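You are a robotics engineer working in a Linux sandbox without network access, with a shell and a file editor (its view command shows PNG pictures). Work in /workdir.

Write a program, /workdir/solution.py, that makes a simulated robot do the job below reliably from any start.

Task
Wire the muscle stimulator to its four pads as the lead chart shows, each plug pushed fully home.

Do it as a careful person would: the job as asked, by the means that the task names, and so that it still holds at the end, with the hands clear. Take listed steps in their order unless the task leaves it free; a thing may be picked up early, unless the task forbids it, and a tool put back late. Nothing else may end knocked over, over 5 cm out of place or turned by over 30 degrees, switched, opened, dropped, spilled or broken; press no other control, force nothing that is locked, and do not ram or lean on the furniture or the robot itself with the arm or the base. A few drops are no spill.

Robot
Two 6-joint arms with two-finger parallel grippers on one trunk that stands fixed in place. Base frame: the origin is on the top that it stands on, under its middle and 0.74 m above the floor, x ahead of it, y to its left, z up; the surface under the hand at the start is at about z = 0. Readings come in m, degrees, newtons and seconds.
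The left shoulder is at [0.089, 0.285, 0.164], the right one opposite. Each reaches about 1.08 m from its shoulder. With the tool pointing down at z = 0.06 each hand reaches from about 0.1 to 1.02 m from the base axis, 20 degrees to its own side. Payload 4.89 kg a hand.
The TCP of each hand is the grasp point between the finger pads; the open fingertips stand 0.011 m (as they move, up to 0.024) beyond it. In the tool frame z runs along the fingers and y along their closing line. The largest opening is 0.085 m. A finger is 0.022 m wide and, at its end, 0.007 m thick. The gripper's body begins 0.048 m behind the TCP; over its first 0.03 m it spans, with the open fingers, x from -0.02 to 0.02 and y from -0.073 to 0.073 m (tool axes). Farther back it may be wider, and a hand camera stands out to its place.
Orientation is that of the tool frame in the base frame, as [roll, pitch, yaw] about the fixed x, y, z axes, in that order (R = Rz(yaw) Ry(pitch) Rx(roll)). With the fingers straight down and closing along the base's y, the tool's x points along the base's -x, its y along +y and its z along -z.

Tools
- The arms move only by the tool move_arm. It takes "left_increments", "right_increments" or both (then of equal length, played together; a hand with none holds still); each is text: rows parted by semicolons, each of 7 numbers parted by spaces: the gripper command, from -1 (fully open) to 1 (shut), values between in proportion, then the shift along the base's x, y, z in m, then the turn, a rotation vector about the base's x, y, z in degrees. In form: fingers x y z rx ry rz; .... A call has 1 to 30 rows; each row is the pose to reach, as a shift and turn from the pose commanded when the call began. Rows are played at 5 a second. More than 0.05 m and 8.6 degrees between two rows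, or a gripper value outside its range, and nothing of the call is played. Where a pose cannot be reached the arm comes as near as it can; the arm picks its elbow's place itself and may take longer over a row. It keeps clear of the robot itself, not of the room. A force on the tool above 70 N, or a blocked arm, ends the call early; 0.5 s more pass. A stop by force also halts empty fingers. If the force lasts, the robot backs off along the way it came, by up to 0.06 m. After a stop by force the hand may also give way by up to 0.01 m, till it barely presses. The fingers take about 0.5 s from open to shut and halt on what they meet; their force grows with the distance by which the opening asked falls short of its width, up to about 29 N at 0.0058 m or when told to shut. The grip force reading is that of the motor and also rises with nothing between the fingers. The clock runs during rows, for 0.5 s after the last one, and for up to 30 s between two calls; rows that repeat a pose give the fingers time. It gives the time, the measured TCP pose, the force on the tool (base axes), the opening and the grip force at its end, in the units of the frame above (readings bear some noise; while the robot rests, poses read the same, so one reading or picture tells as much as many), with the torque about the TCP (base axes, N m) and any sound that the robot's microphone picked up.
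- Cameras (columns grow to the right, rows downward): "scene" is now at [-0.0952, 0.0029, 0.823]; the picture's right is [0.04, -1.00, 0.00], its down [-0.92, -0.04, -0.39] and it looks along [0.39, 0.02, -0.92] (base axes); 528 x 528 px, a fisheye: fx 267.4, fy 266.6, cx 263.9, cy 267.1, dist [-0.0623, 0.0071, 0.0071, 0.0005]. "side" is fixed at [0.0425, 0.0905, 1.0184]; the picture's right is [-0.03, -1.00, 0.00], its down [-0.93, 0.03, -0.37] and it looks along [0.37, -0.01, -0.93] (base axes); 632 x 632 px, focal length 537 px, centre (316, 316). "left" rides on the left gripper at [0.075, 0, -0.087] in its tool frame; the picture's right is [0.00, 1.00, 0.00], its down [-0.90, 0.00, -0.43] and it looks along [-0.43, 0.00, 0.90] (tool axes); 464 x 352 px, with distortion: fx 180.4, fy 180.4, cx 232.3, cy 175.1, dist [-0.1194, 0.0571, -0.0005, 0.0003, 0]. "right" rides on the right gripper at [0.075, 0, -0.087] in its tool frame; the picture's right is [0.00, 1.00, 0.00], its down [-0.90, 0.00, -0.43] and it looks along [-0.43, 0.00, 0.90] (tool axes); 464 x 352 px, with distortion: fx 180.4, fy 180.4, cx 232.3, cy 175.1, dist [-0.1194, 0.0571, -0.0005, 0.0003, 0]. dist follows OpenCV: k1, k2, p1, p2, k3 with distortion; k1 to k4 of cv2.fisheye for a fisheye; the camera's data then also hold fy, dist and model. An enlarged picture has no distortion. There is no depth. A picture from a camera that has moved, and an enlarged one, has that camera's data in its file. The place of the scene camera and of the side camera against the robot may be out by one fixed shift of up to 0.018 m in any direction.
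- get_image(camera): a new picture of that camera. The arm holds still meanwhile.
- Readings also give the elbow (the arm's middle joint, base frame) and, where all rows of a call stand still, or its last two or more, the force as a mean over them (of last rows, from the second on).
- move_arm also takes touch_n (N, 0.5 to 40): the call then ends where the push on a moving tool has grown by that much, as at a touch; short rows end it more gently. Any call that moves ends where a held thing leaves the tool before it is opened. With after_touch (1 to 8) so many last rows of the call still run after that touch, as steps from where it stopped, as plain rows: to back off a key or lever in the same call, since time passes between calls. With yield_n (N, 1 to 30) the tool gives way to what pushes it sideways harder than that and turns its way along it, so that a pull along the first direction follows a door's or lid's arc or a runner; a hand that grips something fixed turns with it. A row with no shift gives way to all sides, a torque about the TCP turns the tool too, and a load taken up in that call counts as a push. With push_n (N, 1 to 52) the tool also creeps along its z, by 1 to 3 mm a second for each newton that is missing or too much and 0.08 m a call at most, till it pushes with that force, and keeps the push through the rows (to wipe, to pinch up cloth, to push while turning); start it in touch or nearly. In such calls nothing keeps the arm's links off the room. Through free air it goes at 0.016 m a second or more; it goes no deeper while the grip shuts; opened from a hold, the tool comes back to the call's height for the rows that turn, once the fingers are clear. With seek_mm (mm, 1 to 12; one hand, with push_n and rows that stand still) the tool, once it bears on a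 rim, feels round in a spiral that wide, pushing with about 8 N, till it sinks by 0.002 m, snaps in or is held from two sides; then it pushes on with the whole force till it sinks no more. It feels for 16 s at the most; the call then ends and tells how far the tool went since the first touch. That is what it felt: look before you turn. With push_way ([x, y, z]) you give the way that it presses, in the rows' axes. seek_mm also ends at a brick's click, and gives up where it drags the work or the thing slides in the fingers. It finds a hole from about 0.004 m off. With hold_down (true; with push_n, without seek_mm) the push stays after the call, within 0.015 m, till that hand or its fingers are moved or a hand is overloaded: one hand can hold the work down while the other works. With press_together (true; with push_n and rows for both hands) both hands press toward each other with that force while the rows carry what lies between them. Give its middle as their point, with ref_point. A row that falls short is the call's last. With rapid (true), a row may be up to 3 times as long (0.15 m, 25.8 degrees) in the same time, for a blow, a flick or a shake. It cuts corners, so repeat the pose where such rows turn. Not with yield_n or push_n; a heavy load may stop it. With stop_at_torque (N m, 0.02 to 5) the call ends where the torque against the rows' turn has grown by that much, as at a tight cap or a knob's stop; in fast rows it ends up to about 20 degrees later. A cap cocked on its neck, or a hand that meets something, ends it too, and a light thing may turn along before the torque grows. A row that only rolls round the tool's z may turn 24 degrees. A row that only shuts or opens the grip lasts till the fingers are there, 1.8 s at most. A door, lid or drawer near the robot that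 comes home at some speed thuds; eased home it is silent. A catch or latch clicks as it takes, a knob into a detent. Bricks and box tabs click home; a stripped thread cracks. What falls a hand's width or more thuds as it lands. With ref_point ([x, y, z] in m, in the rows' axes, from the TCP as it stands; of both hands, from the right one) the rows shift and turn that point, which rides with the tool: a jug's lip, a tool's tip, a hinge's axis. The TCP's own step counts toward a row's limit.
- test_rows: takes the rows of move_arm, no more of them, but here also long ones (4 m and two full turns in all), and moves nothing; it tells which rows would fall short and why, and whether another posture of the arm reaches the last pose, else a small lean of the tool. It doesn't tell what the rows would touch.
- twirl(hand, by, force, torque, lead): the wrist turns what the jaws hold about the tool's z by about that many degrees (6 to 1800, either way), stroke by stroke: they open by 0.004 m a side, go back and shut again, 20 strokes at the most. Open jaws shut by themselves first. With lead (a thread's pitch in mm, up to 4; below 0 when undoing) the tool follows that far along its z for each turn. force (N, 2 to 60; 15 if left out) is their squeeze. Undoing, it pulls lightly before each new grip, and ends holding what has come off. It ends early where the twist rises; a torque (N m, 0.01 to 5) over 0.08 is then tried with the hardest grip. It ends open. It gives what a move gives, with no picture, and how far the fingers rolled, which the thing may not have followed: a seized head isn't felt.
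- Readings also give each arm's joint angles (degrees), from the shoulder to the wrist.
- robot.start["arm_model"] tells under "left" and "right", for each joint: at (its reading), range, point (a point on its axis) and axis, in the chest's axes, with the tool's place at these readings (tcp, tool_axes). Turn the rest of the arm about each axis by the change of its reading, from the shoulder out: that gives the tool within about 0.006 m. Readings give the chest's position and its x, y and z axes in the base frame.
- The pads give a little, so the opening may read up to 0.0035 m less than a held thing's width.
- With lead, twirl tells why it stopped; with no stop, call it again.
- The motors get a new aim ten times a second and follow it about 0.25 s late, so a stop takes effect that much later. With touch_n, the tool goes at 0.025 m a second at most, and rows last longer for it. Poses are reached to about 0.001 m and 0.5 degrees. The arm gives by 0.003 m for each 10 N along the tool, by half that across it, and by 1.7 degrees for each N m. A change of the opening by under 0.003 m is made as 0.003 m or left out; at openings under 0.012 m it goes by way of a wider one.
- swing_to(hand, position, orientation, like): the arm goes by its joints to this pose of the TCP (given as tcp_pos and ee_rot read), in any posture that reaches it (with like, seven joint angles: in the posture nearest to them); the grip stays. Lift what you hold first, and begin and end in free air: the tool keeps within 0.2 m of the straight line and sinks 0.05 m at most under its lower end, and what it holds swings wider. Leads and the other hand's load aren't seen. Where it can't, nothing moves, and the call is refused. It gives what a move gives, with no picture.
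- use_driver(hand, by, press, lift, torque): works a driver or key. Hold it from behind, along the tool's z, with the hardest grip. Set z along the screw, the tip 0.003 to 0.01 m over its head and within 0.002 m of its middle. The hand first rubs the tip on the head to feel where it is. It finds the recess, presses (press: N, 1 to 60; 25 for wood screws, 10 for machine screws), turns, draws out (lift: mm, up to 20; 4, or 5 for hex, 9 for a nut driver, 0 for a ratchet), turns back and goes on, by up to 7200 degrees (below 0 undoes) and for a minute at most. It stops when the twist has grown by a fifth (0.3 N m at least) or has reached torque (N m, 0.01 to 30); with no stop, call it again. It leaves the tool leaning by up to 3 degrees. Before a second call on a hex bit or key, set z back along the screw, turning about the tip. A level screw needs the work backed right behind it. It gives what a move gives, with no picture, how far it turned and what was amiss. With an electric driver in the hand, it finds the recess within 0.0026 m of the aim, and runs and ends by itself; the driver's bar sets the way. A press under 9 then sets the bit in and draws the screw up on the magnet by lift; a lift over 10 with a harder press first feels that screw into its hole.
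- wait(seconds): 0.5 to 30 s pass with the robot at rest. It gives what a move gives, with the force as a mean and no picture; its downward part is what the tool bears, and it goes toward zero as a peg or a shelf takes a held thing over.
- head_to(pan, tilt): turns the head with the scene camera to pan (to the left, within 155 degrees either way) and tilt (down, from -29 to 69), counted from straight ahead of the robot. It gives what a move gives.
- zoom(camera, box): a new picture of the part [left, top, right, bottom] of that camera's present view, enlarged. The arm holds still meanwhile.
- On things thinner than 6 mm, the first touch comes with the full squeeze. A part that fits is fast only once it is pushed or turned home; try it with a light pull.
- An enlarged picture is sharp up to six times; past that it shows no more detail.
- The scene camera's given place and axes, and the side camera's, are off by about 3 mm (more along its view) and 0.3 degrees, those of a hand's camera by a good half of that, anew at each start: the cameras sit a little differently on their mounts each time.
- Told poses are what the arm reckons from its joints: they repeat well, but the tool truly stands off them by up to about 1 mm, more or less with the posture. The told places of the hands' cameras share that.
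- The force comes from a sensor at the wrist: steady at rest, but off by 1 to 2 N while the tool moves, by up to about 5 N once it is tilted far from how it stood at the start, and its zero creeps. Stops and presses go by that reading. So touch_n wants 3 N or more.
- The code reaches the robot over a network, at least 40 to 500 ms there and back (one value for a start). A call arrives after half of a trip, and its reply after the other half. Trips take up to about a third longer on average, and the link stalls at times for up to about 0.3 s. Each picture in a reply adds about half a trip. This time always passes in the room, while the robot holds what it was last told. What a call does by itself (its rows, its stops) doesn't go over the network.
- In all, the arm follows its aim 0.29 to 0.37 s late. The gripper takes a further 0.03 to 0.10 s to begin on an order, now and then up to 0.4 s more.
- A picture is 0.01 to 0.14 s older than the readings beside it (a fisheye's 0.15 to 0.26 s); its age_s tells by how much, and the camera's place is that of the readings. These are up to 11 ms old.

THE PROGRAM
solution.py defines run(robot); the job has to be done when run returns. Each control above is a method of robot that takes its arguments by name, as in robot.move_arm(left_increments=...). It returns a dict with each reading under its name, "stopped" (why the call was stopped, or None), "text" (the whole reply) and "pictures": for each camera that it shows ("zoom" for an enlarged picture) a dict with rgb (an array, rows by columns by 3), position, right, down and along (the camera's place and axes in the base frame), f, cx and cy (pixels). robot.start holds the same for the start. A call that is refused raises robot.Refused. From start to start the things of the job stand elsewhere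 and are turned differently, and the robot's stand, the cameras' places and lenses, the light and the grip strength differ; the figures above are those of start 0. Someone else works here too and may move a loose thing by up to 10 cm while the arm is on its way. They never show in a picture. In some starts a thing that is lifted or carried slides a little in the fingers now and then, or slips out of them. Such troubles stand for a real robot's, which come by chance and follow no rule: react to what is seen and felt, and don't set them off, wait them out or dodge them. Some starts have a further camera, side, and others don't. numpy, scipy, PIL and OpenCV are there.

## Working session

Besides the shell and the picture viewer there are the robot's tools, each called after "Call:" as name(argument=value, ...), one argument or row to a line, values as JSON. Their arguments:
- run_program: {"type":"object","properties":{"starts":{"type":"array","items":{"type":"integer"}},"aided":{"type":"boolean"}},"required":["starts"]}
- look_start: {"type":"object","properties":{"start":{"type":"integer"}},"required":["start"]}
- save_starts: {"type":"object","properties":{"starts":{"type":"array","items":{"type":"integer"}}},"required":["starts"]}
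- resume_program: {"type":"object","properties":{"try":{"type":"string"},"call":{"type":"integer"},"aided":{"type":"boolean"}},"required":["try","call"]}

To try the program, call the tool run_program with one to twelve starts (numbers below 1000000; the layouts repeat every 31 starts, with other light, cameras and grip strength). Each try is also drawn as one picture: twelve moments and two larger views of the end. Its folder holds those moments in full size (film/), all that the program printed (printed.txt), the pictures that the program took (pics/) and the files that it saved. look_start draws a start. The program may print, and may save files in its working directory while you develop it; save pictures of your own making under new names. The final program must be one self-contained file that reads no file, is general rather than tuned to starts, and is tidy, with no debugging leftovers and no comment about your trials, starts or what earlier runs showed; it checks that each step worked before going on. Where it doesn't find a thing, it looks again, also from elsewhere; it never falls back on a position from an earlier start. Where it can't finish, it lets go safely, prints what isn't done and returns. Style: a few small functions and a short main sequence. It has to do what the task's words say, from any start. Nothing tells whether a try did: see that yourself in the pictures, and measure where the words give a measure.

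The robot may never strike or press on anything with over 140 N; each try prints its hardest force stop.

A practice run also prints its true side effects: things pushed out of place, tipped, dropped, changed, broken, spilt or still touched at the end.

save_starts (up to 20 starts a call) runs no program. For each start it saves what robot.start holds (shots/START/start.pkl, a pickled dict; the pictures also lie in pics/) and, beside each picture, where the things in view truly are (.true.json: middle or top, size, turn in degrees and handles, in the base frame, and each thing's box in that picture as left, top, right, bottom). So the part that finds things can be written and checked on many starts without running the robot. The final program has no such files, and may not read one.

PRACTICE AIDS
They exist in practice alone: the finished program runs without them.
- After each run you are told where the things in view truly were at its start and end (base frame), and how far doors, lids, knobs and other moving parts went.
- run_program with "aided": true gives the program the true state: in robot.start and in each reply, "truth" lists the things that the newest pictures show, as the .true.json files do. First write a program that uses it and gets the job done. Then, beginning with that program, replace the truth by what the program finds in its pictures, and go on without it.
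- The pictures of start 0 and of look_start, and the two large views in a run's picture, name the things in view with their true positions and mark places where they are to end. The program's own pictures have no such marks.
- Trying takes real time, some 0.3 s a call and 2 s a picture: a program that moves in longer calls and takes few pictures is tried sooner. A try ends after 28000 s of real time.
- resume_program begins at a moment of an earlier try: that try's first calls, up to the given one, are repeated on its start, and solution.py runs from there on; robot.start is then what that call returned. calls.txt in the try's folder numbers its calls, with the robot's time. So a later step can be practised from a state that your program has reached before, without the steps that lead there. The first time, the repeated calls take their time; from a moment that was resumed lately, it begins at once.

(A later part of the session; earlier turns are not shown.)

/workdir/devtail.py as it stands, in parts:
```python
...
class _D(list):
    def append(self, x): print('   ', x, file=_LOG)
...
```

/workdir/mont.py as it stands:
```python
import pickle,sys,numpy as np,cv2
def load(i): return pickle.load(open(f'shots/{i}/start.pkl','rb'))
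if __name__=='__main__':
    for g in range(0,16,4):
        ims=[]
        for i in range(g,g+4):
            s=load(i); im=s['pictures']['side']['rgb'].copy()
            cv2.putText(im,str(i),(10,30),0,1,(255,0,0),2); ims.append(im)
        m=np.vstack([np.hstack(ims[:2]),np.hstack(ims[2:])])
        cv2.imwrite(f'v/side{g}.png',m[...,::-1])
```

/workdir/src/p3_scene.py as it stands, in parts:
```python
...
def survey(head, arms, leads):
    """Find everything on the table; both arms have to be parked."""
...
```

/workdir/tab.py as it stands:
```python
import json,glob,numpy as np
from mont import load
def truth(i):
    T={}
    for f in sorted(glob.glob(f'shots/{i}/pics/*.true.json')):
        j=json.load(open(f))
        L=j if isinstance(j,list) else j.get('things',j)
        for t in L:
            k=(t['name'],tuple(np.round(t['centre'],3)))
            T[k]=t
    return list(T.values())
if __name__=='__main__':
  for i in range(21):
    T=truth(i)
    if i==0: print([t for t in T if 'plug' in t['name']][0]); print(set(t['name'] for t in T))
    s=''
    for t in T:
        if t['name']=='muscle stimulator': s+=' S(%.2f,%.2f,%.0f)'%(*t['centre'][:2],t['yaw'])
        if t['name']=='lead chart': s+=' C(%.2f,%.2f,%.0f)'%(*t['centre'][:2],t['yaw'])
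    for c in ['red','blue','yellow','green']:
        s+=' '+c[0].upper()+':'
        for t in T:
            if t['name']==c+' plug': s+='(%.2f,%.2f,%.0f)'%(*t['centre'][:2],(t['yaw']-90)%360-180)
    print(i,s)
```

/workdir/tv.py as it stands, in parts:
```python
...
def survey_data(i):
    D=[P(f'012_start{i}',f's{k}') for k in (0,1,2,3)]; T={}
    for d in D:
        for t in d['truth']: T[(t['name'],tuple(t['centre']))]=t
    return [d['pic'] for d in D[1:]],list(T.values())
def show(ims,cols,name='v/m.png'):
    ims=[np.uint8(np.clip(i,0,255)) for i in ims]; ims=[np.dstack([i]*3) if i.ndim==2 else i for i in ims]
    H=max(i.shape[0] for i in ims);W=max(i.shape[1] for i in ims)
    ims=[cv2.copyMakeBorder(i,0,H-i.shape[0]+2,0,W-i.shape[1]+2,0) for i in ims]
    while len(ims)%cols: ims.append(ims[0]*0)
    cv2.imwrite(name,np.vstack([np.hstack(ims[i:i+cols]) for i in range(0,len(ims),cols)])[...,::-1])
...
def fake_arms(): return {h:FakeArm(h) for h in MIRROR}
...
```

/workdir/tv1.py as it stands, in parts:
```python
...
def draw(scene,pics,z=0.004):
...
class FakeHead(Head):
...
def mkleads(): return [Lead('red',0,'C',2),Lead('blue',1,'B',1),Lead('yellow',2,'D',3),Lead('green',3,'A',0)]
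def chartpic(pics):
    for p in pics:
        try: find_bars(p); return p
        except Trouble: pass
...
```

```bash
cd /workdir && cat src/p4_plugs.py
```

```text
# ---------------------------------------------------------------- taking a plug

GAPE = 0.026
LEANS = {'pad': (48, 42, 55, 36), 'output': (7, 16, -5, -12, -20)}


def tool_axes(way, across, lean):
    """Tool axes with the fingers leaning from 'across' toward 'way', and the camera on that side."""
    way, side, across = plug_axes(way, across).T
    z = np.sin(np.radians(lean)) * way + np.cos(np.radians(lean)) * across
    return np.c_[np.cross(side, z), side, z]


def grasp_pose(spot, lean, behind, height):
    """TCP pose with the pads' lowest corner at this height, this far behind a spot on the table."""
    R = tool_axes(heading(spot[3]), -UP, lean)
    corner = at_height(spot[:2], height) - behind * heading(spot[3])
    return corner - R @ [-PAD_HALF * np.sign(lean), 0, FINGERTIP], R


def plug_grasp(plug, lean):
    """TCP pose that takes a lying plug by the rear part of its body."""
    rise, slope = PLUG_RADIUS - 0.0004, np.radians(abs(lean))
    span = min(rise / np.tan(slope), 2 * PAD_HALF * np.cos(slope)) - rise * np.tan(slope)
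    return grasp_pose(plug, lean, 0.006 + max(-lean / 2000, 0) + np.sign(lean) * span / 2, 0.0004)


def planned_hold(lean):
    """The middle and the axis, in the tool frame, of a plug taken with this lean."""
    p, R = plug_grasp(np.zeros(4), lean)
    return (PLUG_RADIUS * UP - p) @ R, X @ R


def in_base(pose, hold):
    return pose[0] + pose[1] @ hold[0], pose[1] @ hold[1]


def backed(pose, distance):
    return shifted(pose, -distance * pose[1][:, 2])


def grasp_room(scene, hand, colour, grasp, opening, own):
    """The least gap round the hand as it comes down on a lead, leaving out that lead within this half width."""
    gaps = [room(scene, hand, *(backed(grasp, distance) for distance in (0, 0.045, 0.09)))]
    for other, marks in scene.marks.items():
        x, y, z = ((at_height(marks, 0.003) - grasp[0]) @ grasp[1]).T
        apart = np.max([abs(x) - PAD_HALF, abs(y) - opening / 2 - 0.007, z - FINGERTIP], 0)
        gaps.append(0.004 + 3 * apart[(abs(y) > own) | (other != colour)].min(initial=1))
    return min(gaps)


def plug_room(scene, lead, plug, hand, lean, own=0.011):
    return grasp_room(scene, hand, lead.colour, plug_grasp(plug, lean), GAPE, own)


def usable_grips(scene, lead, end):
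    """(cost, hand, lean of the fingers) for each way in which this end can be put in."""
    grips = []
    for hand, (rank, lean) in product(MIRROR, enumerate(LEANS[end])):
        if choice := choose_across(scene, lead, end, hand, planned_hold(lean)):
            grips.append((0.002 * rank + choice[1], hand, lean))
    if not grips:
        raise Trouble(f'its {end} is out of reach')
    return grips


def setbacks_at(lead, spot):
    return sum(near(spot, [other], 0.025) for other in lead.setbacks)


def lies_well(scene, lead):
    """Whether a loose lead lies near its pad, under nothing and with nothing tall in between."""
    marks, hole = scene.marks[lead.colour], scene.hole(lead, 'pad')[0]
    if len(scene.plugs[lead.colour]) < 2 or not near(np.array(scene.plugs[lead.colour]), [hole], 0.47).all():
        return False
    tall = np.vstack([scene.clutter, footprint(scene.poses['output'], CASE)[:, :2]])
    return lead.moved or not (near(np.linspace(marks[::10], hole[:2], 20), tall, 0.012).any()
                              or near(marks, footprint(scene.poses['pad'], BOARD), 0.005).any())


def choose_plug(scene, lead, grips):
    """(plug, hand, lean) for the lead's next end, such that a loose second plug can be taken after it; or None."""
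    plugs, end = scene.plugs[lead.colour], lead.undone()[0]
    if not lead.seated and not lies_well(scene, lead):
        return None

    def gap(option):
        second = [other for other in plugs if other is not option[0]]
        return min([plug_room(scene, lead, *option)]
                   + [max(plug_room(scene, lead, other, *grip[1:], 1) for grip in grips['output']) for other in second])
    return best_of([(cost + distance_to(plug, [scene.hole(lead, end)[0]]) / 1000 + 0.004 * setbacks_at(lead, plug),
                     (plug, hand, lean))
                    for plug in plugs for cost, hand, lean in grips[end] if setbacks_at(lead, plug) < 2], gap)


def sight(arm, colour, spot, z, finder):
    """Of the poses that the finder picks out in the hand camera's view, the one most like this spot."""
    step = 0.001
    xy = grid(spot[:2] - 0.06, spot[:2] + 0.06, step)
    view = top_view([arm.look(at_height(spot[:2], z), 2.2)], at_height(xy, z))
    found = [other for other in finder(lead_mask(view, colour, step), xy, step, spot[3] + np.arange(-30, 31, 3))
             if near(other, [spot], 0.03)]
    if not found:
        raise Trouble(f'the {colour} lead is not where it was')
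    return min(found, key=lambda other: np.linalg.norm(other[:2] - spot[:2]) + abs(other[3] - spot[3]) / 2000)


def come_down(arm, scene, grasp):
    """Lower the open fingers to a grasp on the table, feeling for anything beneath them."""
    if clearance(scene, arm.hand, grasp) < -0.012:
        raise Trouble('there is no room for the hand')
    arm.go(shifted(backed(grasp, 0.012), 0.01 * UP), 0.03)
    arm.play(straight(arm.told, grasp, 0.004), touch_n=6)
    if np.linalg.norm(arm.pose[0] - grasp[0]) > 0.0028:
        raise Trouble('something lies in the way of the fingers')


def pick_plug(arm, scene, colour, plug, lean):
    """Pick a plug off the table; gives its middle and axis in the tool frame."""
    arm.opening = GAPE
    travel(arm, scene, backed(plug_grasp(plug, lean), 0.09))
    plug = sight(arm, colour, plug, PLUG_RADIUS, find_plugs)
    come_down(arm, scene, plug_grasp(plug, lean))
    middle = at_height(plug[:2], PLUG_RADIUS)
    middle, axis = fit_plug(arm.look(middle, 4.5), colour, middle, heading(plug[3]), (0.003, 0.003, 0.003, 5, 3))
    sag = turn(Y, 0.5 + lean / 20)  # The weight of the cord turns the plug a little in the fingers.
    hold = (middle - arm.pose[0]) @ arm.pose[1] * [1, 0, 1], sag @ unit(axis @ arm.pose[1] * [1, 0, 1])
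    DEBUG.append(('hold', *hold))
    arm.take()
    arm.go(shifted(arm.told, 0.08 * UP), 0.02)
    return check_hold(arm, colour, hold)


def check_hold(arm, colour, hold):
    """How the plug sits in the fingers now."""
    if not 0.009 < arm.width < 0.0135:
        raise Trouble(f'the {colour} plug is not in the fingers')
    pic = arm.look(in_base(arm.pose, hold)[0] + 0.003 * arm.pose[1] @ hold[1], 4.5)
    hold = hold[0] * [1, 0, 1] + finger_middle(pic, arm.pose, arm.width) * Y, hold[1]
    middle, axis = in_base(arm.pose, hold)
    slid = (fit_plug(pic, colour, middle, axis, (0.004, 0.001, 0.0002, 0.1, 0.1))[0] - middle) @ axis
    return hold[0] + slid * hold[1], hold[1]


def let_go(arm, opening=GAPE):
    arm.grip(opening)
    arm.taken_at, clear = None, backed(arm.told, 0.04)
    arm.play(straight(arm.told, clear, 0.02) + straight(clear, shifted(clear, 0.06 * UP), 0.03))


# ---------------------------------------------------------------- plugging in

MISSES = (0, 0), (0, 1.6), (0, -1.6), (1.5, 0), (-1.5, 0), (0, 3.2), (0, -3.2)


def entry_pose(hold, hole, way, across, depth):
    """TCP pose that puts the held pin's tip this deep into a hole, with the fingers leaning to 'across'."""
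    R = plug_axes(way, across) @ plug_axes(hold[1], UP).T
    return hole + (depth - PIN - BODY / 2) * way - R @ hold[0], R


def viewpoints(hold, end, hole, way, across):
    """Poses from which the hand camera takes in the whole thing, and from which it aims."""
    pose = entry_pose(hold, hole, way, across, 0)
    if end == 'pad':
        return shifted(pose, 0.13 * UP - 0.06 * across), shifted(pose, 0.04 * UP)
    return shifted(pose, 0.05 * way + 0.06 * UP - 0.08 * across), shifted(pose, 0.025 * way + 0.068 * UP)


def stretch(hand, pose):
    """The share of its length that the arm needs for a pose."""
    q = inverse(hand, pose)
    return 9 if q is None else np.cos(np.radians(q[2] / 2))


def brace_options(scene, hand):
    """Costs and poses for pressing on the stimulator with this hand, and the balls that then cover its arm."""
    if hand not in scene.braces:
        found = []
        for v, side, lean, yaw in product((-0.065, 0, 0.065), range(-120, 121, 30), (15, 35, 55), (-90, 0, 90, 180)):
            R = turn(heading(side + 90), lean) @ tool_axes(heading(yaw), -UP, 0)
            pose = placed(scene.poses['output'], [0.025, v, CASE_TOP + 0.02]) - FINGERTIP * R[:, 2], R
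            if stretch(hand, pose) < 0.97 and clearance(scene, hand, pose, alone=True) > 0.006:
                found.append((lean / 10000, pose, arm_balls(hand, inverse(hand, pose))))
        scene.braces[hand] = found
    return scene.braces[hand]


def brace_gaps(scene, hand, poses):
    """For each way of bracing with the other hand, the room that it leaves this one at these poses."""
    options = brace_options(scene, OTHER[hand])
    if not options or any(inverse(hand, pose) is None for pose in poses):
        return np.array([-1])
    ours = np.vstack([arm_balls(hand, inverse(hand, pose)) for pose in poses])
    return gaps_between(np.vstack([balls for *_, balls in options]), ours).reshape(len(options), -1).min(1) - ARMS_APART


def choose_across(scene, lead, end, hand, hold):
    """The way that the fingers lean to at the hole, and its cost; None if they have no room there."""
    hole, way = scene.hole(lead, end)
    if end == 'pad':
        options = [(abs(a - 90) / 30000, heading(a) * MIRROR[hand]) for a in range(-90, 270, 15)]
    else:
        options = [(a ** 2 / 250000, turn(way, a) @ -UP) for a in range(-55, 56, 5)]

    def gap(option):
        poses = [entry_pose(hold, hole, way, option[0], depth) for depth in (-0.012, PIN)]
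        views = viewpoints(hold, end, hole, way, option[0])
        least = min(room(scene, hand, *poses, *views), *((0.985 - stretch(hand, pose)) / 3 for pose in (*poses, *views)))
        return min(least, brace_gaps(scene, hand, poses).max() / 2) if end == 'output' and least > 0 else least
    return best_of([(cost, (across, cost)) for cost, across in options], gap, 0.008, 0)


def carry(arm, scene, lead, end, hold):
    """Bring the held plug over its hole and find the thing again there; gives the way the fingers lean to."""
    for _ in range(3):
        choice = choose_across(scene, lead, end, arm.hand, hold)
        if choice is None:
            raise Trouble('there is no room to put its plug in')
        across, via, before = choice[0], [], scene.poses[end]
        goal = viewpoints(hold, end, *scene.hole(lead, end), across)[0]
        if lead.seated and arm.taken_at is not None and np.linalg.norm(goal[0] - arm.told[0]) > 0.2:
            anchor = scene.hole(lead, *lead.seated)[0]
            tops = [(at_height(anchor[:2], z), goal[1]) for z in (0.38, 0.34, 0.3, 0.26, 0.22)]
            via = [top for top in tops if clearance(scene, arm.hand, top) > 0][:1]
        travel(arm, scene, goal, via, 0.035)
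        pic = arm.look(placed(before, [0, 0, 0.04]), 1.25)
        pose = find_flat([pic], end, before[:2] - 0.12, before[:2] + 0.12, before[3] + np.arange(-30, 31, 3), 0.3)
        if pose is None:
            raise Trouble(f'the {THINGS[end]} is not where it was')
        scene.poses[end] = pose
        scene.map_obstacles()
        if np.linalg.norm(pose[:2] - before[:2]) < 0.03 and abs(pose[3] - before[3]) < 10:
            scene.poses[end] = fit_flat(pic, end, pose)
            return across
    raise Trouble(f'the {THINGS[end]} does not keep still')


def depth_of(arm, hold, hole, way):
    middle, axis = in_base(arm.pose, hold)
    return (middle + (BODY / 2 + PIN) * axis - hole) @ way


def take_aim(arm, scene, lead, end, hold, across):
    """Measure the thing from close by; gives its hole and the way in."""
    hole, way = scene.hole(lead, end)
    arm.go(viewpoints(hold, end, hole, way, across)[1], 0.03)
    middle = hole if end == 'pad' else placed(scene.poses[end], [0.01, 0, CASE_TOP])
    scene.poses[end] = fit_flat(arm.look(middle, 2 if end == 'pad' else 1.5), end, scene.poses[end])
    return scene.hole(lead, end)


def brace(scene, hand, way):
    """Set the other hand on the stimulator, in line with this one's push and clear of it."""
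    arm, at = scene.arms[OTHER[hand]], scene.arms[hand].pose
    options = []
    for (cost, pose, _), gap in zip(brace_options(scene, arm.hand), brace_gaps(scene, hand, [at, shifted(at, 0.01 * way)])):
        aside = np.cross(backed(pose, -FINGERTIP)[0] - at[0], way)[2]
        options.append((cost + 1.5 * aside ** 2, (pose, gap)))
    for _ in range(4):
        choice = best_of(options, lambda option: min(option[1], 0.015 + clearance(scene, arm.hand, backed(option[0], 0.06))),
                         0.025, -0.005)
        if choice is None:
            break
        arm.opening = 0.012
        try:
            travel(arm, scene, backed(choice[0], 0.06))
        except Trouble:
            options = [pair for pair in options if angle_of(pair[1][0][1] @ choice[0][1].T) > 35]
            continue
        arm.bracing = True
        arm.go(choice[0], 0.02)
        return arm
    raise Trouble('there is no room to hold the stimulator')


def bear_down(arm):
    arm.play([arm.told] * 9, push_n=32, push_way=[0, 0, -1], hold_down=True)
    if arm.force[2] < 15:
        raise Trouble(f'the {arm.hand} hand does not bear on the stimulator')


def find_hole(arm, hold, hole, way, across):
    """Try the pin lightly at and round the aim; True once it enters."""
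    for miss in MISSES:
        aim = hole + plug_axes(way, across)[:, 1:] @ miss / 1000
        arm.follow([entry_pose(hold, aim, way, across, -0.0025)])
        arm.play(straight(arm.told, entry_pose(hold, aim, way, across, 0.007), 0.001), touch_n=6)
        DEBUG.append(('peck', miss, round(float(depth_of(arm, hold, hole, way)) * 1e3, 1), hold))
        if depth_of(arm, hold, hole, way) > 0.0027:
            return True
        arm.follow([entry_pose(hold, aim, way, across, -0.005)])
    return False


def push_home(scene, arm, end, hold, hole, way):
    """Push the entered plug home and let go; where it binds, a new grip lets it set itself straight."""
    helper = brace(scene, arm.hand, way) if end == 'output' else None
    for again in (False, True):
        if again:
            arm.grip(0.017)
            arm.grip(0)
        if helper:
            bear_down(helper)
        left = max(PIN - depth_of(arm, hold, hole, way), 0.002)
        arm.play(straight(arm.told, shifted(arm.told, (left + 0.009) * way), 0.0016), touch_n=15)
        if abs(arm.force @ way) > 6:
            arm.play([shifted(arm.pose, -0.0005 * way)])
        DEBUG.append(('pushed', round(float(depth_of(arm, hold, hole, way)) * 1e3, 1), (in_base(arm.pose, hold)[0] + BODY / 2 * in_base(arm.pose, hold)[1] - hole) @ plug_axes(way, arm.pose[1][:, 2]) * 1e3))
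        if depth_of(arm, hold, hole, way) > PIN - 0.001:
            break
    let_go(arm)


def plug_in(scene, lead, plug, hand, lean):
    """Pick up a plug and put it into the lead's next hole."""
    arm, end = scene.arms[hand], lead.undone()[0]
    hold = pick_plug(arm, scene, lead.colour, plug, lean)
    across = carry(arm, scene, lead, end, hold)
    for _ in range(2):
        hole, way = take_aim(arm, scene, lead, end, hold, across)
        hold = check_hold(arm, lead.colour, hold)
        before = entry_pose(hold, hole, way, across, -0.012)
        above = shifted(before, 0.068 * UP * (end == 'output'))
        arm.follow(straight(arm.told, above, 0.03) + straight(above, before, 0.025))
        if find_hole(arm, hold, hole, way, across):
            lead.seated[end], arm.taken_at = (hand, hold), None
            return push_home(scene, arm, end, hold, hole, way)
        arm.follow([before] + straight(before, above, 0.025))
    raise Trouble(f'the {lead.colour} plug does not enter its hole')


def push_again(scene, lead, end):
    """Take hold of a plug that stands out of its hole, and push it home."""
    hand, hold = lead.seated[end]
    arm = scene.arms[hand]
    arm.opening = GAPE
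    across = carry(arm, scene, lead, end, hold)
    hole, way = take_aim(arm, scene, lead, end, hold, across)
    grasp = entry_pose(hold, hole, way, across, PIN - lead.gaps[end])
    arm.go(backed(grasp, 0.04), 0.03)
    arm.go(grasp, 0.005, touch_n=8)
    arm.grip(0)
    if not 0.009 < arm.width < 0.0165:
        raise Trouble(f'the {lead.colour} plug is not in the fingers')
    push_home(scene, arm, end, hold, hole, way)
```

```bash
cd /workdir && cat src/p5_cords.py src/p6_main.py
```

```text
# ---------------------------------------------------------------- moving a lead by its cord

PINCH = 0.016


def choose_pinch(scene, lead):
    """(hand, spot, lean, length of cord to the nearest loose plug): mid-cord, or near the plug of a half-wired lead."""
    marks, plugs = scene.marks[lead.colour], scene.plugs[lead.colour]
    if not scene.cords[lead.colour]:
        raise Trouble(f'the {lead.colour} lead is not in view')
    if lead.seated:
        wanted, ends = 0.09, plugs or [marks[distance_to(marks, scene.hole(lead, *lead.seated)[:1]).argmax()]]
    else:
        wanted, ends = CORD / 2, plugs or [marks[marks[:, 0].argmin()]]
    options = []
    for spot, hand, flip, lean in product(scene.cords[lead.colour], MIRROR, (0, 180), (0, -20, 20)):
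        hang = float(distance_to(spot, ends))
        cost = (abs(hang - wanted) / 5 + abs(lean) / 4000 + 0.004 * (spot[1] * MIRROR[hand][1] > 0.15)
                + 0.02 * setbacks_at(lead, spot))
        options.append((cost, (hand, spot + [0, 0, 0, flip], lean, min(hang, CORD / 2))))

    def gap(option):
        hand, spot, lean, _ = option
        grasp = grasp_pose(spot, lean, 0, 0)
        return min(grasp_room(scene, hand, lead.colour, grasp, PINCH, 0.006),
                   clearance(scene, hand, shifted(grasp, 0.35 * UP)))
    choice = best_of(options, gap)
    if choice is None:
        raise Trouble(f'there is no room to take the {lead.colour} lead')
    return choice


def landings(scene, lead, length):
    """(cost, place) pairs: free places for the plugs of a lead whose cord is laid out along the place's heading."""
    hard = np.vstack([scene.clutter, POST_BALLS[[0, -1], :2]]
                     + [footprint(scene.poses[end], box)[:, :2] for end, box in (('pad', BOARD), ('output', CASE))])
    soft = np.vstack([marks for colour, marks in scene.marks.items() if colour != lead.colour])
    xy = grid((0.12, -0.34), (0.5, 0.3), 0.02).reshape(-1, 2)
    far = distance_to(xy, scene.hole(lead, 'pad')[:1])
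    for yaw in range(-90, 91, 15):
        line = xy[:, None] + np.linspace(-0.035, length + 0.02, 10)[:, None] * heading(yaw)[:2]
        gaps = [distance_to(line, points, 0.1) for points in (hard, soft)]
        plugs, cord = np.minimum(*gaps)[:, :3].min(1), gaps[0].min(1)
        costs = (np.maximum(0.075 - plugs, 0) + np.maximum(max(0.05, length - 0.2) - cord, 0) / 2 + np.maximum(far - 0.25, 0) / 10
                 + np.maximum(0.04 - gaps[1], 0).mean(1) / 3 + abs(yaw) / 30000)
        for k in np.flatnonzero((plugs > 0.035) & (cord > 0.015) & (far < 0.42)):
            yield costs[k], np.r_[xy[k], 0, yaw]


def plan_carry(scene, lead, grips, hand, grasp, hang):
    """Poses that lift a pinched cord, carry it over everything and lay it out where its plugs can be taken."""
    drop = hang if lead.seated else CORD - hang
    height, length = min(drop + 0.19, 0.52), min(drop, 0.33)
    top = next(pose for z in (height, height - 0.06, 0.35) if inverse(hand, pose := shifted(grasp, z * UP)) is not None)
    anchors = [scene.hole(lead, end)[0] for end in lead.seated]

    def poses(option):
        place, side = option
        R, way = tool_axes(heading(place[3] + side), -UP, 0), heading(place[3])
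        corners = [top, (at_height(place[:2], top[0][2]), R), (at_height(place[:2], drop + 0.04), R),
                   (at_height(place[:2], 0.032 if hang > 0.07 else 0.06) + (length + 0.02) * way, R)]
        return [pose for a, b in zip(corners, corners[1:]) for pose in straight(a, b, 0.025)]

    def gap(option):
        plugs = [option[0] + [*side * heading(option[0][3] + 90), 180] for side in (-0.025, 0.025)]
        gaps = [max(room(scene, taker, *(backed(plug_grasp(plug, lean), distance) for distance in (0, 0.09)))
                    for _, taker, lean in sorted(choices)[:3]) for plug in plugs for choices in grips.values()]
        if min(gaps) < 0:
            return -1
        path = poses(option)
        slack = [CORD - hang - 0.04 - np.linalg.norm(pose[0] - anchor) for pose in path for anchor in anchors]
        return min(*gaps, room(scene, hand, *path[::-2]), *slack)
    options = sorted(landings(scene, lead, length), key=lambda pair: pair[0])[:400]
    choice = best_of([(cost, (place, side)) for cost, place in options for side in (90, -90)], gap)
    if choice is None:
        raise Trouble(f'there is no free place for the {lead.colour} lead')
    DEBUG.append(('landing', choice))
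    return top, poses(choice)


def move_lead(scene, lead, hand, spot, lean, plan):
    """Carry a lead by its cord to where its plugs can be taken."""
    arm, (top, path) = scene.arms[hand], plan
    arm.opening = PINCH
    travel(arm, scene, backed(grasp_pose(spot, lean, 0, 0), 0.09))
    spot = sight(arm, lead.colour, spot, 0.0015, lambda *view: find_cord(*view, 0.003))
    come_down(arm, scene, grasp_pose(spot, lean, 0, -0.001))
    arm.take()
    arm.go(shifted(arm.told, 0.05 * UP), 0.01, touch_n=12)
    if not 0.0012 < arm.width < 0.0135:
        raise Trouble(f'the {lead.colour} cord is not in the fingers')
    arm.go(top, 0.02)
    lead.moved = True
    arm.follow(path)
    let_go(arm, PINCH)


# ---------------------------------------------------------------- the job

def urgency(scene, lead):
    """Half-wired leads come first, then those that lie before the sockets, then the rest from the right."""
    marks = scene.marks[lead.colour]
    in_the_way = near(marks, footprint(scene.poses['output'], (-0.18, -0.05, -0.11, 0.11)), 0.005).sum() > 50
    left = not len(marks) or marks[:, 1].mean() > scene.poses['pad'][1] + 0.1
    return len(lead.setbacks) // 3, not lead.seated, not in_the_way, left, lead.output


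def plan_step(scene, lead):
    """What to do next for a lead: the place that is concerned, the action and its further arguments."""
    end = lead.undone()[0]
    if end in lead.seated:
        return scene.hole(lead, end)[0], push_again, [end]
    grips = {end: usable_grips(scene, lead, end) for end in THINGS if end not in lead.seated}
    if choice := choose_plug(scene, lead, grips):
        return choice[0], plug_in, choice
    hand, spot, lean, hang = choose_pinch(scene, lead)
    DEBUG.append(('pinch', hand, spot, lean, hang))
    return spot, move_lead, (hand, spot, lean, plan_carry(scene, lead, grips, hand, grasp_pose(spot, lean, 0, 0), hang))


def withdraw(scene):
    """Put back what a hand still holds, and park both arms."""
    unbrace(scene)
    for arm in scene.arms.values():
        if arm.taken_at is not None:
            with suppress(Trouble):
                arm.play(straight(arm.told, shifted(arm.told, 0.03 * UP), 0.02))
                travel(arm, scene, shifted(arm.taken_at, 0.04 * UP), step=0.03)
                arm.play(straight(arm.told, shifted(arm.taken_at, 0.003 * UP), 0.005), touch_n=6)
        if arm.opening == 0 or arm.pose[0][2] < 0.1:
            let_go(arm)
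        if abs(arm.q - PARK).max() > 3:
            park(arm, scene)


def take_step(scene):
    """Do one step for the most urgent lead that allows one."""
    for lead in sorted((lead for lead in scene.leads if lead.undone()), key=lambda lead: urgency(scene, lead)):
        try:
            place, action, arguments = plan_step(scene, lead)
        except Trouble as trouble:
            print(f'{lead.colour} lead: {trouble}')
            continue
        DEBUG.append(('work', lead.colour, lead.undone()[0], action.__name__, place, arguments[1:] if action is plug_in else ''))
        try:
            action(scene, lead, *arguments)
        except Trouble as trouble:
            print(f'{lead.colour} lead: {trouble}')
            lead.setbacks.append(place[:2])
        return withdraw(scene)
    raise Trouble('no lead can be worked on')


def clear_the_view(arms):
    """Raise both arms, then swing them to where they are parked."""
    for arm in arms.values():
        arm.opening = GAPE
        arm.play(swung(arm.hand, arm.q, np.r_[arm.q[0], PARK[1:]], 0.045))
    for arm in arms.values():
        arm.play(swung(arm.hand, arm.q, PARK, 0.045))


def run(robot):
    arms, head, leads = {hand: Arm(robot, hand) for hand in MIRROR}, Head(robot), []
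    pans = [0, 15, -15, 30, 0, 8]
    clear_the_view(arms)
    head.aim(pans.pop(0))
    for _ in range(DEV_STEPS):
        try:
            leads = leads or read_wiring(head)
            scene = survey(head, arms, leads)
            if not any(lead.undone() for lead in leads):
                return
            take_step(scene)
        except Trouble as trouble:
            print(trouble)
            if not pans:
                break
            head.aim(pans.pop(0))
    print('Not done:', [(lead.colour, lead.undone()) for lead in leads])


DEV_STEPS = 24
```

```bash
cd /workdir && python tab.py; cat tv.py tv1.py plan.py ed.py; ls runs shots; ls runs/021*
```

```text
{'name': 'red plug', 'centre': [0.204, -0.156, 0.006], 'size': [0.012, 0.012, 0.052], 'yaw': -102.0, 'tilt': 90, 'foot_top_z': [-0.001, 0.013], 'box': [442, 414, 450, 442]}
{'green plug', 'yellow plug', 'yellow lead', 'blue lead', 'red lead', 'lead chart', 'red plug', 'muscle stimulator', 'blue plug', 'green lead', 'leaflet'}
0  C(0.58,-0.09,-85) S(0.37,0.20,-82) R:(0.20,-0.16,-12)(0.19,-0.20,-6) B:(0.23,-0.24,39)(0.24,-0.30,20) Y:(0.17,0.35,11)(0.18,0.31,11) G:(0.29,0.41,20)(0.31,0.37,17)
1  C(0.55,0.21,-82) S(0.37,0.42,-80) R:(0.29,0.00,11)(0.30,-0.04,11) B:(0.14,-0.08,6)(0.14,-0.12,6) Y:(0.11,0.61,30)(0.13,0.57,30) G:(0.24,0.59,-12)(0.23,0.55,-12)
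2  S(0.35,0.49,-92) C(0.53,0.22,-88) R:(0.11,0.15,40)(0.14,0.11,39) B:(0.24,0.04,0)(0.24,-0.00,0) Y:(0.29,0.78,-11)(0.28,0.73,-11) G:(0.17,0.66,-6)(0.17,0.62,-6)
3  C(0.62,0.04,-86) S(0.38,0.20,-96) R:(0.20,-0.19,-32)(0.18,-0.23,-32) B:(0.33,-0.29,0)(0.33,-0.34,0) Y:(0.23,0.53,21)(0.25,0.49,21) G:(0.14,0.24,37)
4  C(0.59,0.17,-94) S(0.37,0.42,-80) R:(0.31,0.11,15)(0.32,0.06,15) B:(0.12,0.01,-6)(0.12,-0.04,-6) Y:(0.12,0.64,-32)(0.10,0.60,-32) G:(0.25,0.51,-21)(0.23,0.46,-21)
5  C(0.50,0.28,-108) R:(0.28,0.00,-23)(0.26,-0.04,-23) B:(0.17,-0.10,-25)(0.15,-0.14,-25) Y:(0.16,0.69,-9)(0.16,0.64,-9) G:(0.33,0.58,12)(0.34,0.54,12)
6  C(0.49,0.31,-83) R:(0.10,0.13,-32)(0.07,0.10,-39) B:(0.16,0.01,-9)(0.16,-0.04,-17) Y:(0.31,0.84,10)(0.32,0.79,10) G:(0.19,0.66,-16)(0.17,0.62,-16)
7  C(0.57,0.09,-89) R:(0.36,0.01,17)(0.37,-0.03,17) B:(0.17,-0.05,-31)(0.14,-0.09,-31) Y:(0.17,0.57,-21)(0.15,0.53,-21) G:(0.31,0.57,17)(0.32,0.53,17)
8  C(0.61,0.18,-84) R:(0.14,0.09,-20)(0.13,0.05,-20) B:(0.37,-0.12,-19)(0.36,-0.16,-19) Y:(0.31,0.68,-16)(0.30,0.64,-15) G:(0.18,0.57,17)(0.19,0.53,18)
9  C(0.62,-0.05,-88) S(0.35,0.22,-85) R:(0.22,-0.19,18)(0.24,-0.23,18) B:(0.36,-0.32,35)(0.39,-0.36,35) Y:(0.33,0.54,8)(0.34,0.49,8) G:(0.17,0.34,7)(0.17,0.29,7)
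10  C(0.58,0.02,-72) S(0.37,0.19,-96) R:(0.35,-0.20,4)(0.36,-0.25,4) B:(0.31,-0.28,6)(0.32,-0.33,6) Y:(0.28,0.49,-29)(0.26,0.45,-29) G:(0.12,0.30,3)(0.12,0.25,3)
11  C(0.57,0.19,-85) S(0.34,0.39,-89) R:(0.18,-0.00,-7)(0.18,-0.05,-7) B:(0.35,-0.10,-16)(0.34,-0.14,-16) Y:(0.33,0.71,-25)(0.31,0.67,-25) G:(0.20,0.48,-12)(0.19,0.44,-12)
12  C(0.59,0.17,-90) R:(0.18,0.05,-3)(0.18,0.00,-3) B:(0.34,-0.03,7)(0.35,-0.07,7) Y:(0.25,0.76,21)(0.27,0.71,21) G:(0.22,0.65,3)(0.23,0.60,3)
13  S(0.36,0.46,-87) C(0.61,0.29,-92) R:(0.15,0.12,-17)(0.14,0.07,-17) B:(0.21,0.06,-5)(0.20,0.01,-5) Y:(0.11,0.64,-15) G:(0.27,0.64,35)(0.30,0.60,35)
14  C(0.49,0.28,-83) S(0.33,0.44,-88) R:(0.12,0.12,32)(0.15,0.09,32) B:(0.25,-0.03,16)(0.27,-0.07,16) Y:(0.15,0.68,-23)(0.13,0.64,-23) G:(0.18,0.57,-37)(0.16,0.54,-37)
15  S(0.36,0.41,-86) C(0.60,0.26,-86) R:(0.36,0.01,-26)(0.34,-0.04,-26) B:(0.12,0.00,-20)(0.10,-0.04,-20) Y:(0.25,0.67,37)(0.28,0.64,37) G:(0.23,0.59,-1)(0.23,0.55,-1)
16  C(0.51,0.25,-102) S(0.33,0.39,-94) R:(0.15,0.02,30)(0.17,-0.02,30) B:(0.21,-0.11,-19)(0.19,-0.15,-19) Y:(0.15,0.58,31)(0.17,0.54,31) G:(0.15,0.48,31)(0.18,0.45,31)
17  C(0.61,0.26,-94) R:(0.15,0.14,-25)(0.13,0.10,-25) B:(0.27,-0.02,-26)(0.25,-0.07,-26) Y:(0.25,0.73,26)(0.27,0.69,26) G:(0.25,0.57,21)(0.26,0.53,21)
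18  C(0.59,0.20,-101) R:(0.22,0.09,17)(0.23,0.04,17) B:(0.21,-0.02,-36)(0.18,-0.05,-36) Y:(0.24,0.71,27)(0.26,0.67,27) G:(0.23,0.54,-7)(0.23,0.50,-7)
19  C(0.55,0.18,-101) S(0.31,0.35,-90) R:(0.23,-0.05,17)(0.24,-0.10,17) B:(0.08,-0.13,-5)(0.08,-0.17,-5) Y:(0.33,0.62,-14)(0.32,0.57,-14) G:(0.23,0.50,-21)(0.21,0.46,-21)
20  C(0.47,0.24,-78) R:(0.08,0.15,-18)(0.07,0.11,-18) B:(0.14,-0.02,11)(0.15,-0.07,11) Y:(0.09,0.61,14)(0.10,0.57,14) G:(0.27,0.66,4)(0.28,0.62,4)
import pickle,time,glob
exec(''.join(open(f).read() for f in sorted(glob.glob('src/p[0-8]*.py'))))
np.set_printoptions(precision=1,suppress=True,linewidth=200)
def P(run,n): return pickle.load(open(f'runs/{run}/{n}.pkl','rb'))
def survey_data(i):
    D=[P(f'012_start{i}',f's{k}') for k in (0,1,2,3)]; T={}
    for d in D:
        for t in d['truth']: T[(t['name'],tuple(t['centre']))]=t
    return [d['pic'] for d in D[1:]],list(T.values())
def show(ims,cols,name='v/m.png'):
    ims=[np.uint8(np.clip(i,0,255)) for i in ims]; ims=[np.dstack([i]*3) if i.ndim==2 else i for i in ims]
    H=max(i.shape[0] for i in ims);W=max(i.shape[1] for i in ims)
    ims=[cv2.copyMakeBorder(i,0,H-i.shape[0]+2,0,W-i.shape[1]+2,0) for i in ims]
    while len(ims)%cols: ims.append(ims[0]*0)
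    cv2.imwrite(name,np.vstack([np.hstack(ims[i:i+cols]) for i in range(0,len(ims),cols)])[...,::-1])
def vis(V): return np.exp(V)*150-12
def Z(run,n): return P(run,f'z{n:03d}')
def scene_of(run,n,seated={}):
    from tv1 import FakeHead,mkleads
    leads=mkleads()
    for l in leads: l.seated={e:None for e in seated.get(l.colour,())}; l.gaps={e:0 for e in l.seated}
    chart=[z for z in (Z(run,k) for k in range(1,6)) if z['who'].startswith('look<look_at_chart')][-1]['pic']
    pics=[Z(run,n+k)['pic'] for k in range(3)]
    return survey(FakeHead(pics,chart),fake_arms(),leads),pics
def gaps(scene,hand,pose):
    q=inverse(hand,pose)
    if q is None: return None
    (_, links, base), tool = forward(hand, q), hand_balls(pose); balls = np.vstack([tool, links])
    g=[scene.wall - 0.005 - (balls[:, 1] + balls[:, 3]).max(), np.subtract(*np.vstack([tool[~FINGER_BALLS], links])[:, 2:].T).min() + 0.01]
    for tree, top in scene.obstacles: g.append((np.hypot(tree.query(balls[:, :2])[0], np.maximum(balls[:, 2] - top, 0)) - balls[:, 3]).min())
    for ours, theirs, kept in ((balls[:len(tool) + 6], base, 0.036), (tool, links[-9:], 0.03),(tool, links[8:14], 0.03), (balls, scene.arms[OTHER[hand]].balls, 0.028),(balls,POST_BALLS,0)):
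        g.append((cdist(ours[:, :3], theirs[:, :3]) - ours[:, 3:] - theirs[:, 3]).min() - kept)
    return np.round(q).astype(int).tolist(),np.round(np.array(g)*1e3).astype(int).tolist()
def tcp(z,h='right'): return np.array(z['read'][h+'_tcp_pos']),Rotation.from_euler('xyz',z['read'][h+'_ee_rot'],degrees=True).as_matrix()

class FakeArm(Arm):
    def __init__(s,hand): s.hand=hand; s.taken_at=None; s.opening=GAPE; s.force=np.zeros(3); s.rows=0; s.set(forward(hand,PARK)[0])
    def set(s,pose): s.pose=s.told=pose; s.q=inverse(s.hand,pose); s.balls=arm_balls(s.hand,s.q)
    def play(s,poses,**o):
        s.rows+=len(poses); s.set(poses[-1]); s.force=np.array([0,0,o.get('push_n',0.)]); return True
def fake_arms(): return {h:FakeArm(h) for h in MIRROR}
check_seats=lambda *a: None
from tv import *
import tv
import sys
def draw(scene,pics,z=0.004):
    step=0.002; xy=grid((0,-0.5),(0.66,1.0),step); im=np.ascontiguousarray(np.uint8(np.clip(vis(top_view(pics,at_height(xy,z)))*1.1,0,255))[::-1,::-1])
    def px(p): return (int(round((1.0-p[1])/step)),int(round((0.66-p[0])/step)))
    for p in scene.clutter: cv2.circle(im,px(p),0,(255,0,255),-1)
    cv2.line(im,px((0,scene.wall)),px((0.66,scene.wall)),(255,0,255),1)
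    for c in HUES:
        for p in scene.cords[c]: cv2.line(im,px(p[:3]-0.004*heading(p[3])),px(p[:3]+0.004*heading(p[3])),(0,0,0),1)
        for p in scene.plugs[c]: cv2.circle(im,px(p),5,(255,255,255),1); cv2.line(im,px(p),px(p[:3]+0.035*heading(p[3])),(0,255,255),1)
    for pose,box in ((scene.poses['pad'],BOARD),(scene.poses['output'],CASE)):
        cv2.polylines(im,[np.int32([px(placed(pose,[u,v,0])) for u,v in ((box[0],box[2]),(box[1],box[2]),(box[1],box[3]),(box[0],box[3]))])],True,(255,128,0),1)
    return im
class FakeHead(Head):
    def __init__(s,pics,chart=None): s.pics=list(pics); s.chart=chart; s.first_clutter=None
    def look_over(s,*a): return s.pics.pop(0)
    def behind_chart(s,xy): return np.zeros(xy.shape[:-1],bool) if s.chart is None else Head.behind_chart(s,xy)
def mkleads(): return [Lead('red',0,'C',2),Lead('blue',1,'B',1),Lead('yellow',2,'D',3),Lead('green',3,'A',0)]
def chartpic(pics):
    for p in pics:
        try: find_bars(p); return p
        except Trouble: pass
if __name__=='__main__':
    ims=[]
    for i in map(int,sys.argv[1:]):
        pics,T=survey_data(i); t0=time.time(); sc=survey(FakeHead(pics,chartpic(pics)),fake_arms(),mkleads()); ims.append(draw(sc,pics)); print(i,round(time.time()-t0,1),round(sc.wall,3),[len(sc.cords[c]) for c in HUES],[len(sc.plugs[c]) for c in HUES])
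    show(ims,2)
from tv1 import *
for i in map(int,sys.argv[1:]):
    pics,T=survey_data(i); ch=chartpic(pics)
    if ch is None: continue
    sc=survey(FakeHead(pics,ch),fake_arms(),mkleads()); print('start',i,sc.poses['pad'][[0,1,3]].round(2).tolist(),sc.poses['output'][[0,1,3]].round(2).tolist(),'order',[l.colour[0] for l in sorted(sc.leads,key=lambda l:urgency(sc,l))])
    for l in sc.leads:
        t0=time.time(); sc.arms=fake_arms(); o=''
        try:
            DEBUG.clear(); pl,act,args=plan_step(sc,l); o+=act.__name__+' '
            if act is move_lead: o+=f'{args[0]} hang {DEBUG[0][4]:.2f} land {DEBUG[1][1][0][[0,1,3]].round(2).tolist()}'
            else: o+=f'{args[1]} lean {args[2]}'
        except Trouble as t: o+=str(t)
        o=o.ljust(56)+f'{time.time()-t0:.1f}s '; t0=time.time()
        try:
            g=sorted(usable_grips(sc,l,'output')); c,hand,lean=g[0]; hold=planned_hold(lean); ac=choose_across(sc,l,'output',hand,hold)[0]; h,w=sc.hole(l,'output')
            o+=f"{hand[0]}{lean}/{np.degrees(np.arcsin(ac[1])):.0f} ({sum(a[1]=='right' for a in g)}{sum(a[1]=='left' for a in g)})"
            sc.arms[hand].set(entry_pose(hold,h,w,ac,-0.012)); brace(sc,hand,entry_pose(hold,h,w,ac,PIN)); A=sc.arms[OTHER[hand]]; o+=f' g{(gaps_between(A.balls,sc.arms[hand].balls).min())*1e3:.0f} r{A.rows}'; unbrace(sc)
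        except Trouble as t: o+=str(t)
        print('  ',l.colour[:3],o,f'{time.time()-t0:.1f}s',flush=True)
def edit(name, *pairs):
    s=open(f'src/{name}').read()
    for a,b in pairs:
        assert s.count(a)==1,(name,a[:60],s.count(a))
        s=s.replace(a,b)
    open(f'src/{name}','w').write(s)
def between(name,a,b,new):
    s=open(f'src/{name}').read(); i=s.index(a); j=s.index(b,i) if b else len(s)
    open(f'src/{name}','w').write(s[:i]+new+s[j:])
runs:
003_start0
004_start0
005_start0
006_start0
007_start0
008_start0
009_start0
010_start0
011_start0
011_start2
011_start6
012_start0
012_start1
012_start10
012_start2
012_start3
012_start4
012_start5
012_start6
012_start7
012_start8
012_start9
013_start0
014_start0
015_start0
015_start7
016_start11
017_start0
018_start1
018_start11
019_start11
020_start11
021_start0
021_start11

shots:
0
1
10
11
12
13
14
15
16
17
18
19
2
20
3
4
5
6
7
8
9
runs/021_start0:
calls.txt
film
film.png
log.txt
pics
printed.txt
solution.py
z001.pkl
z002.pkl
z003.pkl
z004.pkl
z005.pkl
z006.pkl
z007.pkl
z008.pkl
z009.pkl
z010.pkl
z011.pkl
z012.pkl
z013.pkl
z014.pkl
z015.pkl
z016.pkl
z017.pkl
z018.pkl
z019.pkl
z020.pkl
z021.pkl
z022.pkl
z023.pkl
z024.pkl
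z025.pkl
z026.pkl
z027.pkl
z028.pkl
z029.pkl
z030.pkl
z031.pkl
z032.pkl
z033.pkl
z034.pkl
z035.pkl
z036.pkl
z037.pkl
z038.pkl
z039.pkl
z040.pkl
z041.pkl
z042.pkl
z043.pkl
z044.pkl
z045.pkl
z046.pkl
z047.pkl
z048.pkl
z049.pkl
z050.pkl
z051.pkl
z052.pkl
z053.pkl
z054.pkl
z055.pkl
z056.pkl
z057.pkl
z058.pkl
z059.pkl
z060.pkl
z061.pkl
z062.pkl
z063.pkl
z064.pkl
z065.pkl
z066.pkl
z067.pkl
z068.pkl
z069.pkl
z070.pkl
z071.pkl
z072.pkl
z073.pkl
z074.pkl
z075.pkl
z076.pkl
z077.pkl
z078.pkl
z079.pkl
z080.pkl
z081.pkl
z082.pkl
z083.pkl
z084.pkl
z085.pkl
z086.pkl
z087.pkl
z088.pkl
z089.pkl
z090.pkl
z091.pkl
z092.pkl
z093.pkl
z094.pkl
z095.pkl
z096.pkl
z097.pkl
z098.pkl
z099.pkl
z100.pkl
z101.pkl
z102.pkl
z103.pkl
z104.pkl
z105.pkl
z106.pkl
z107.pkl
z108.pkl
z109.pkl
z110.pkl
z111.pkl
z112.pkl
z113.pkl
z114.pkl
z115.pkl
z116.pkl
z117.pkl
z118.pkl
z119.pkl
z120.pkl
z121.pkl
z122.pkl
z123.pkl
z124.pkl
z125.pkl
z126.pkl
z127.pkl
z128.pkl
z129.pkl
z130.pkl
z131.pkl
z132.pkl
z133.pkl
z134.pkl
z135.pkl
z136.pkl
z137.pkl
z138.pkl
z139.pkl
z140.pkl
z141.pkl
z142.pkl
z143.pkl
z144.pkl
z145.pkl
z146.pkl
z147.pkl
z148.pkl
z149.pkl
z150.pkl
z151.pkl
z152.pkl
z153.pkl
z154.pkl
z155.pkl
z156.pkl
z157.pkl
z158.pkl
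z159.pkl
z160.pkl
z161.pkl
z162.pkl
z163.pkl
z164.pkl
z165.pkl
z166.pkl
z167.pkl
z168.pkl
z169.pkl
z170.pkl
z171.pkl

runs/021_start11:
calls.txt
film
film.png
log.txt
pics
printed.txt
solution.py
z001.pkl
z002.pkl
z003.pkl
z004.pkl
z005.pkl
z006.pkl
z007.pkl
z008.pkl
z009.pkl
z010.pkl
z011.pkl
z012.pkl
z013.pkl
z014.pkl
z015.pkl
z016.pkl
z017.pkl
z018.pkl
z019.pkl
z020.pkl
z021.pkl
z022.pkl
z023.pkl
z024.pkl
z025.pkl
z026.pkl
z027.pkl
z028.pkl
z029.pkl
z030.pkl
z031.pkl
```

```bash
cd /workdir && python - <<'E'
from tv1 import *
ims=[]
for i in (2,10,4,6,8,9):
    pics,T=survey_data(i); sc=survey(FakeHead(pics,chartpic(pics)),fake_arms(),mkleads()); im=draw(sc,pics); cv2.putText(im,str(i),(10,30),0,1,(255,0,0),2); ims.append(im)
show(ims,2)
E
```

```text
(no output)
```

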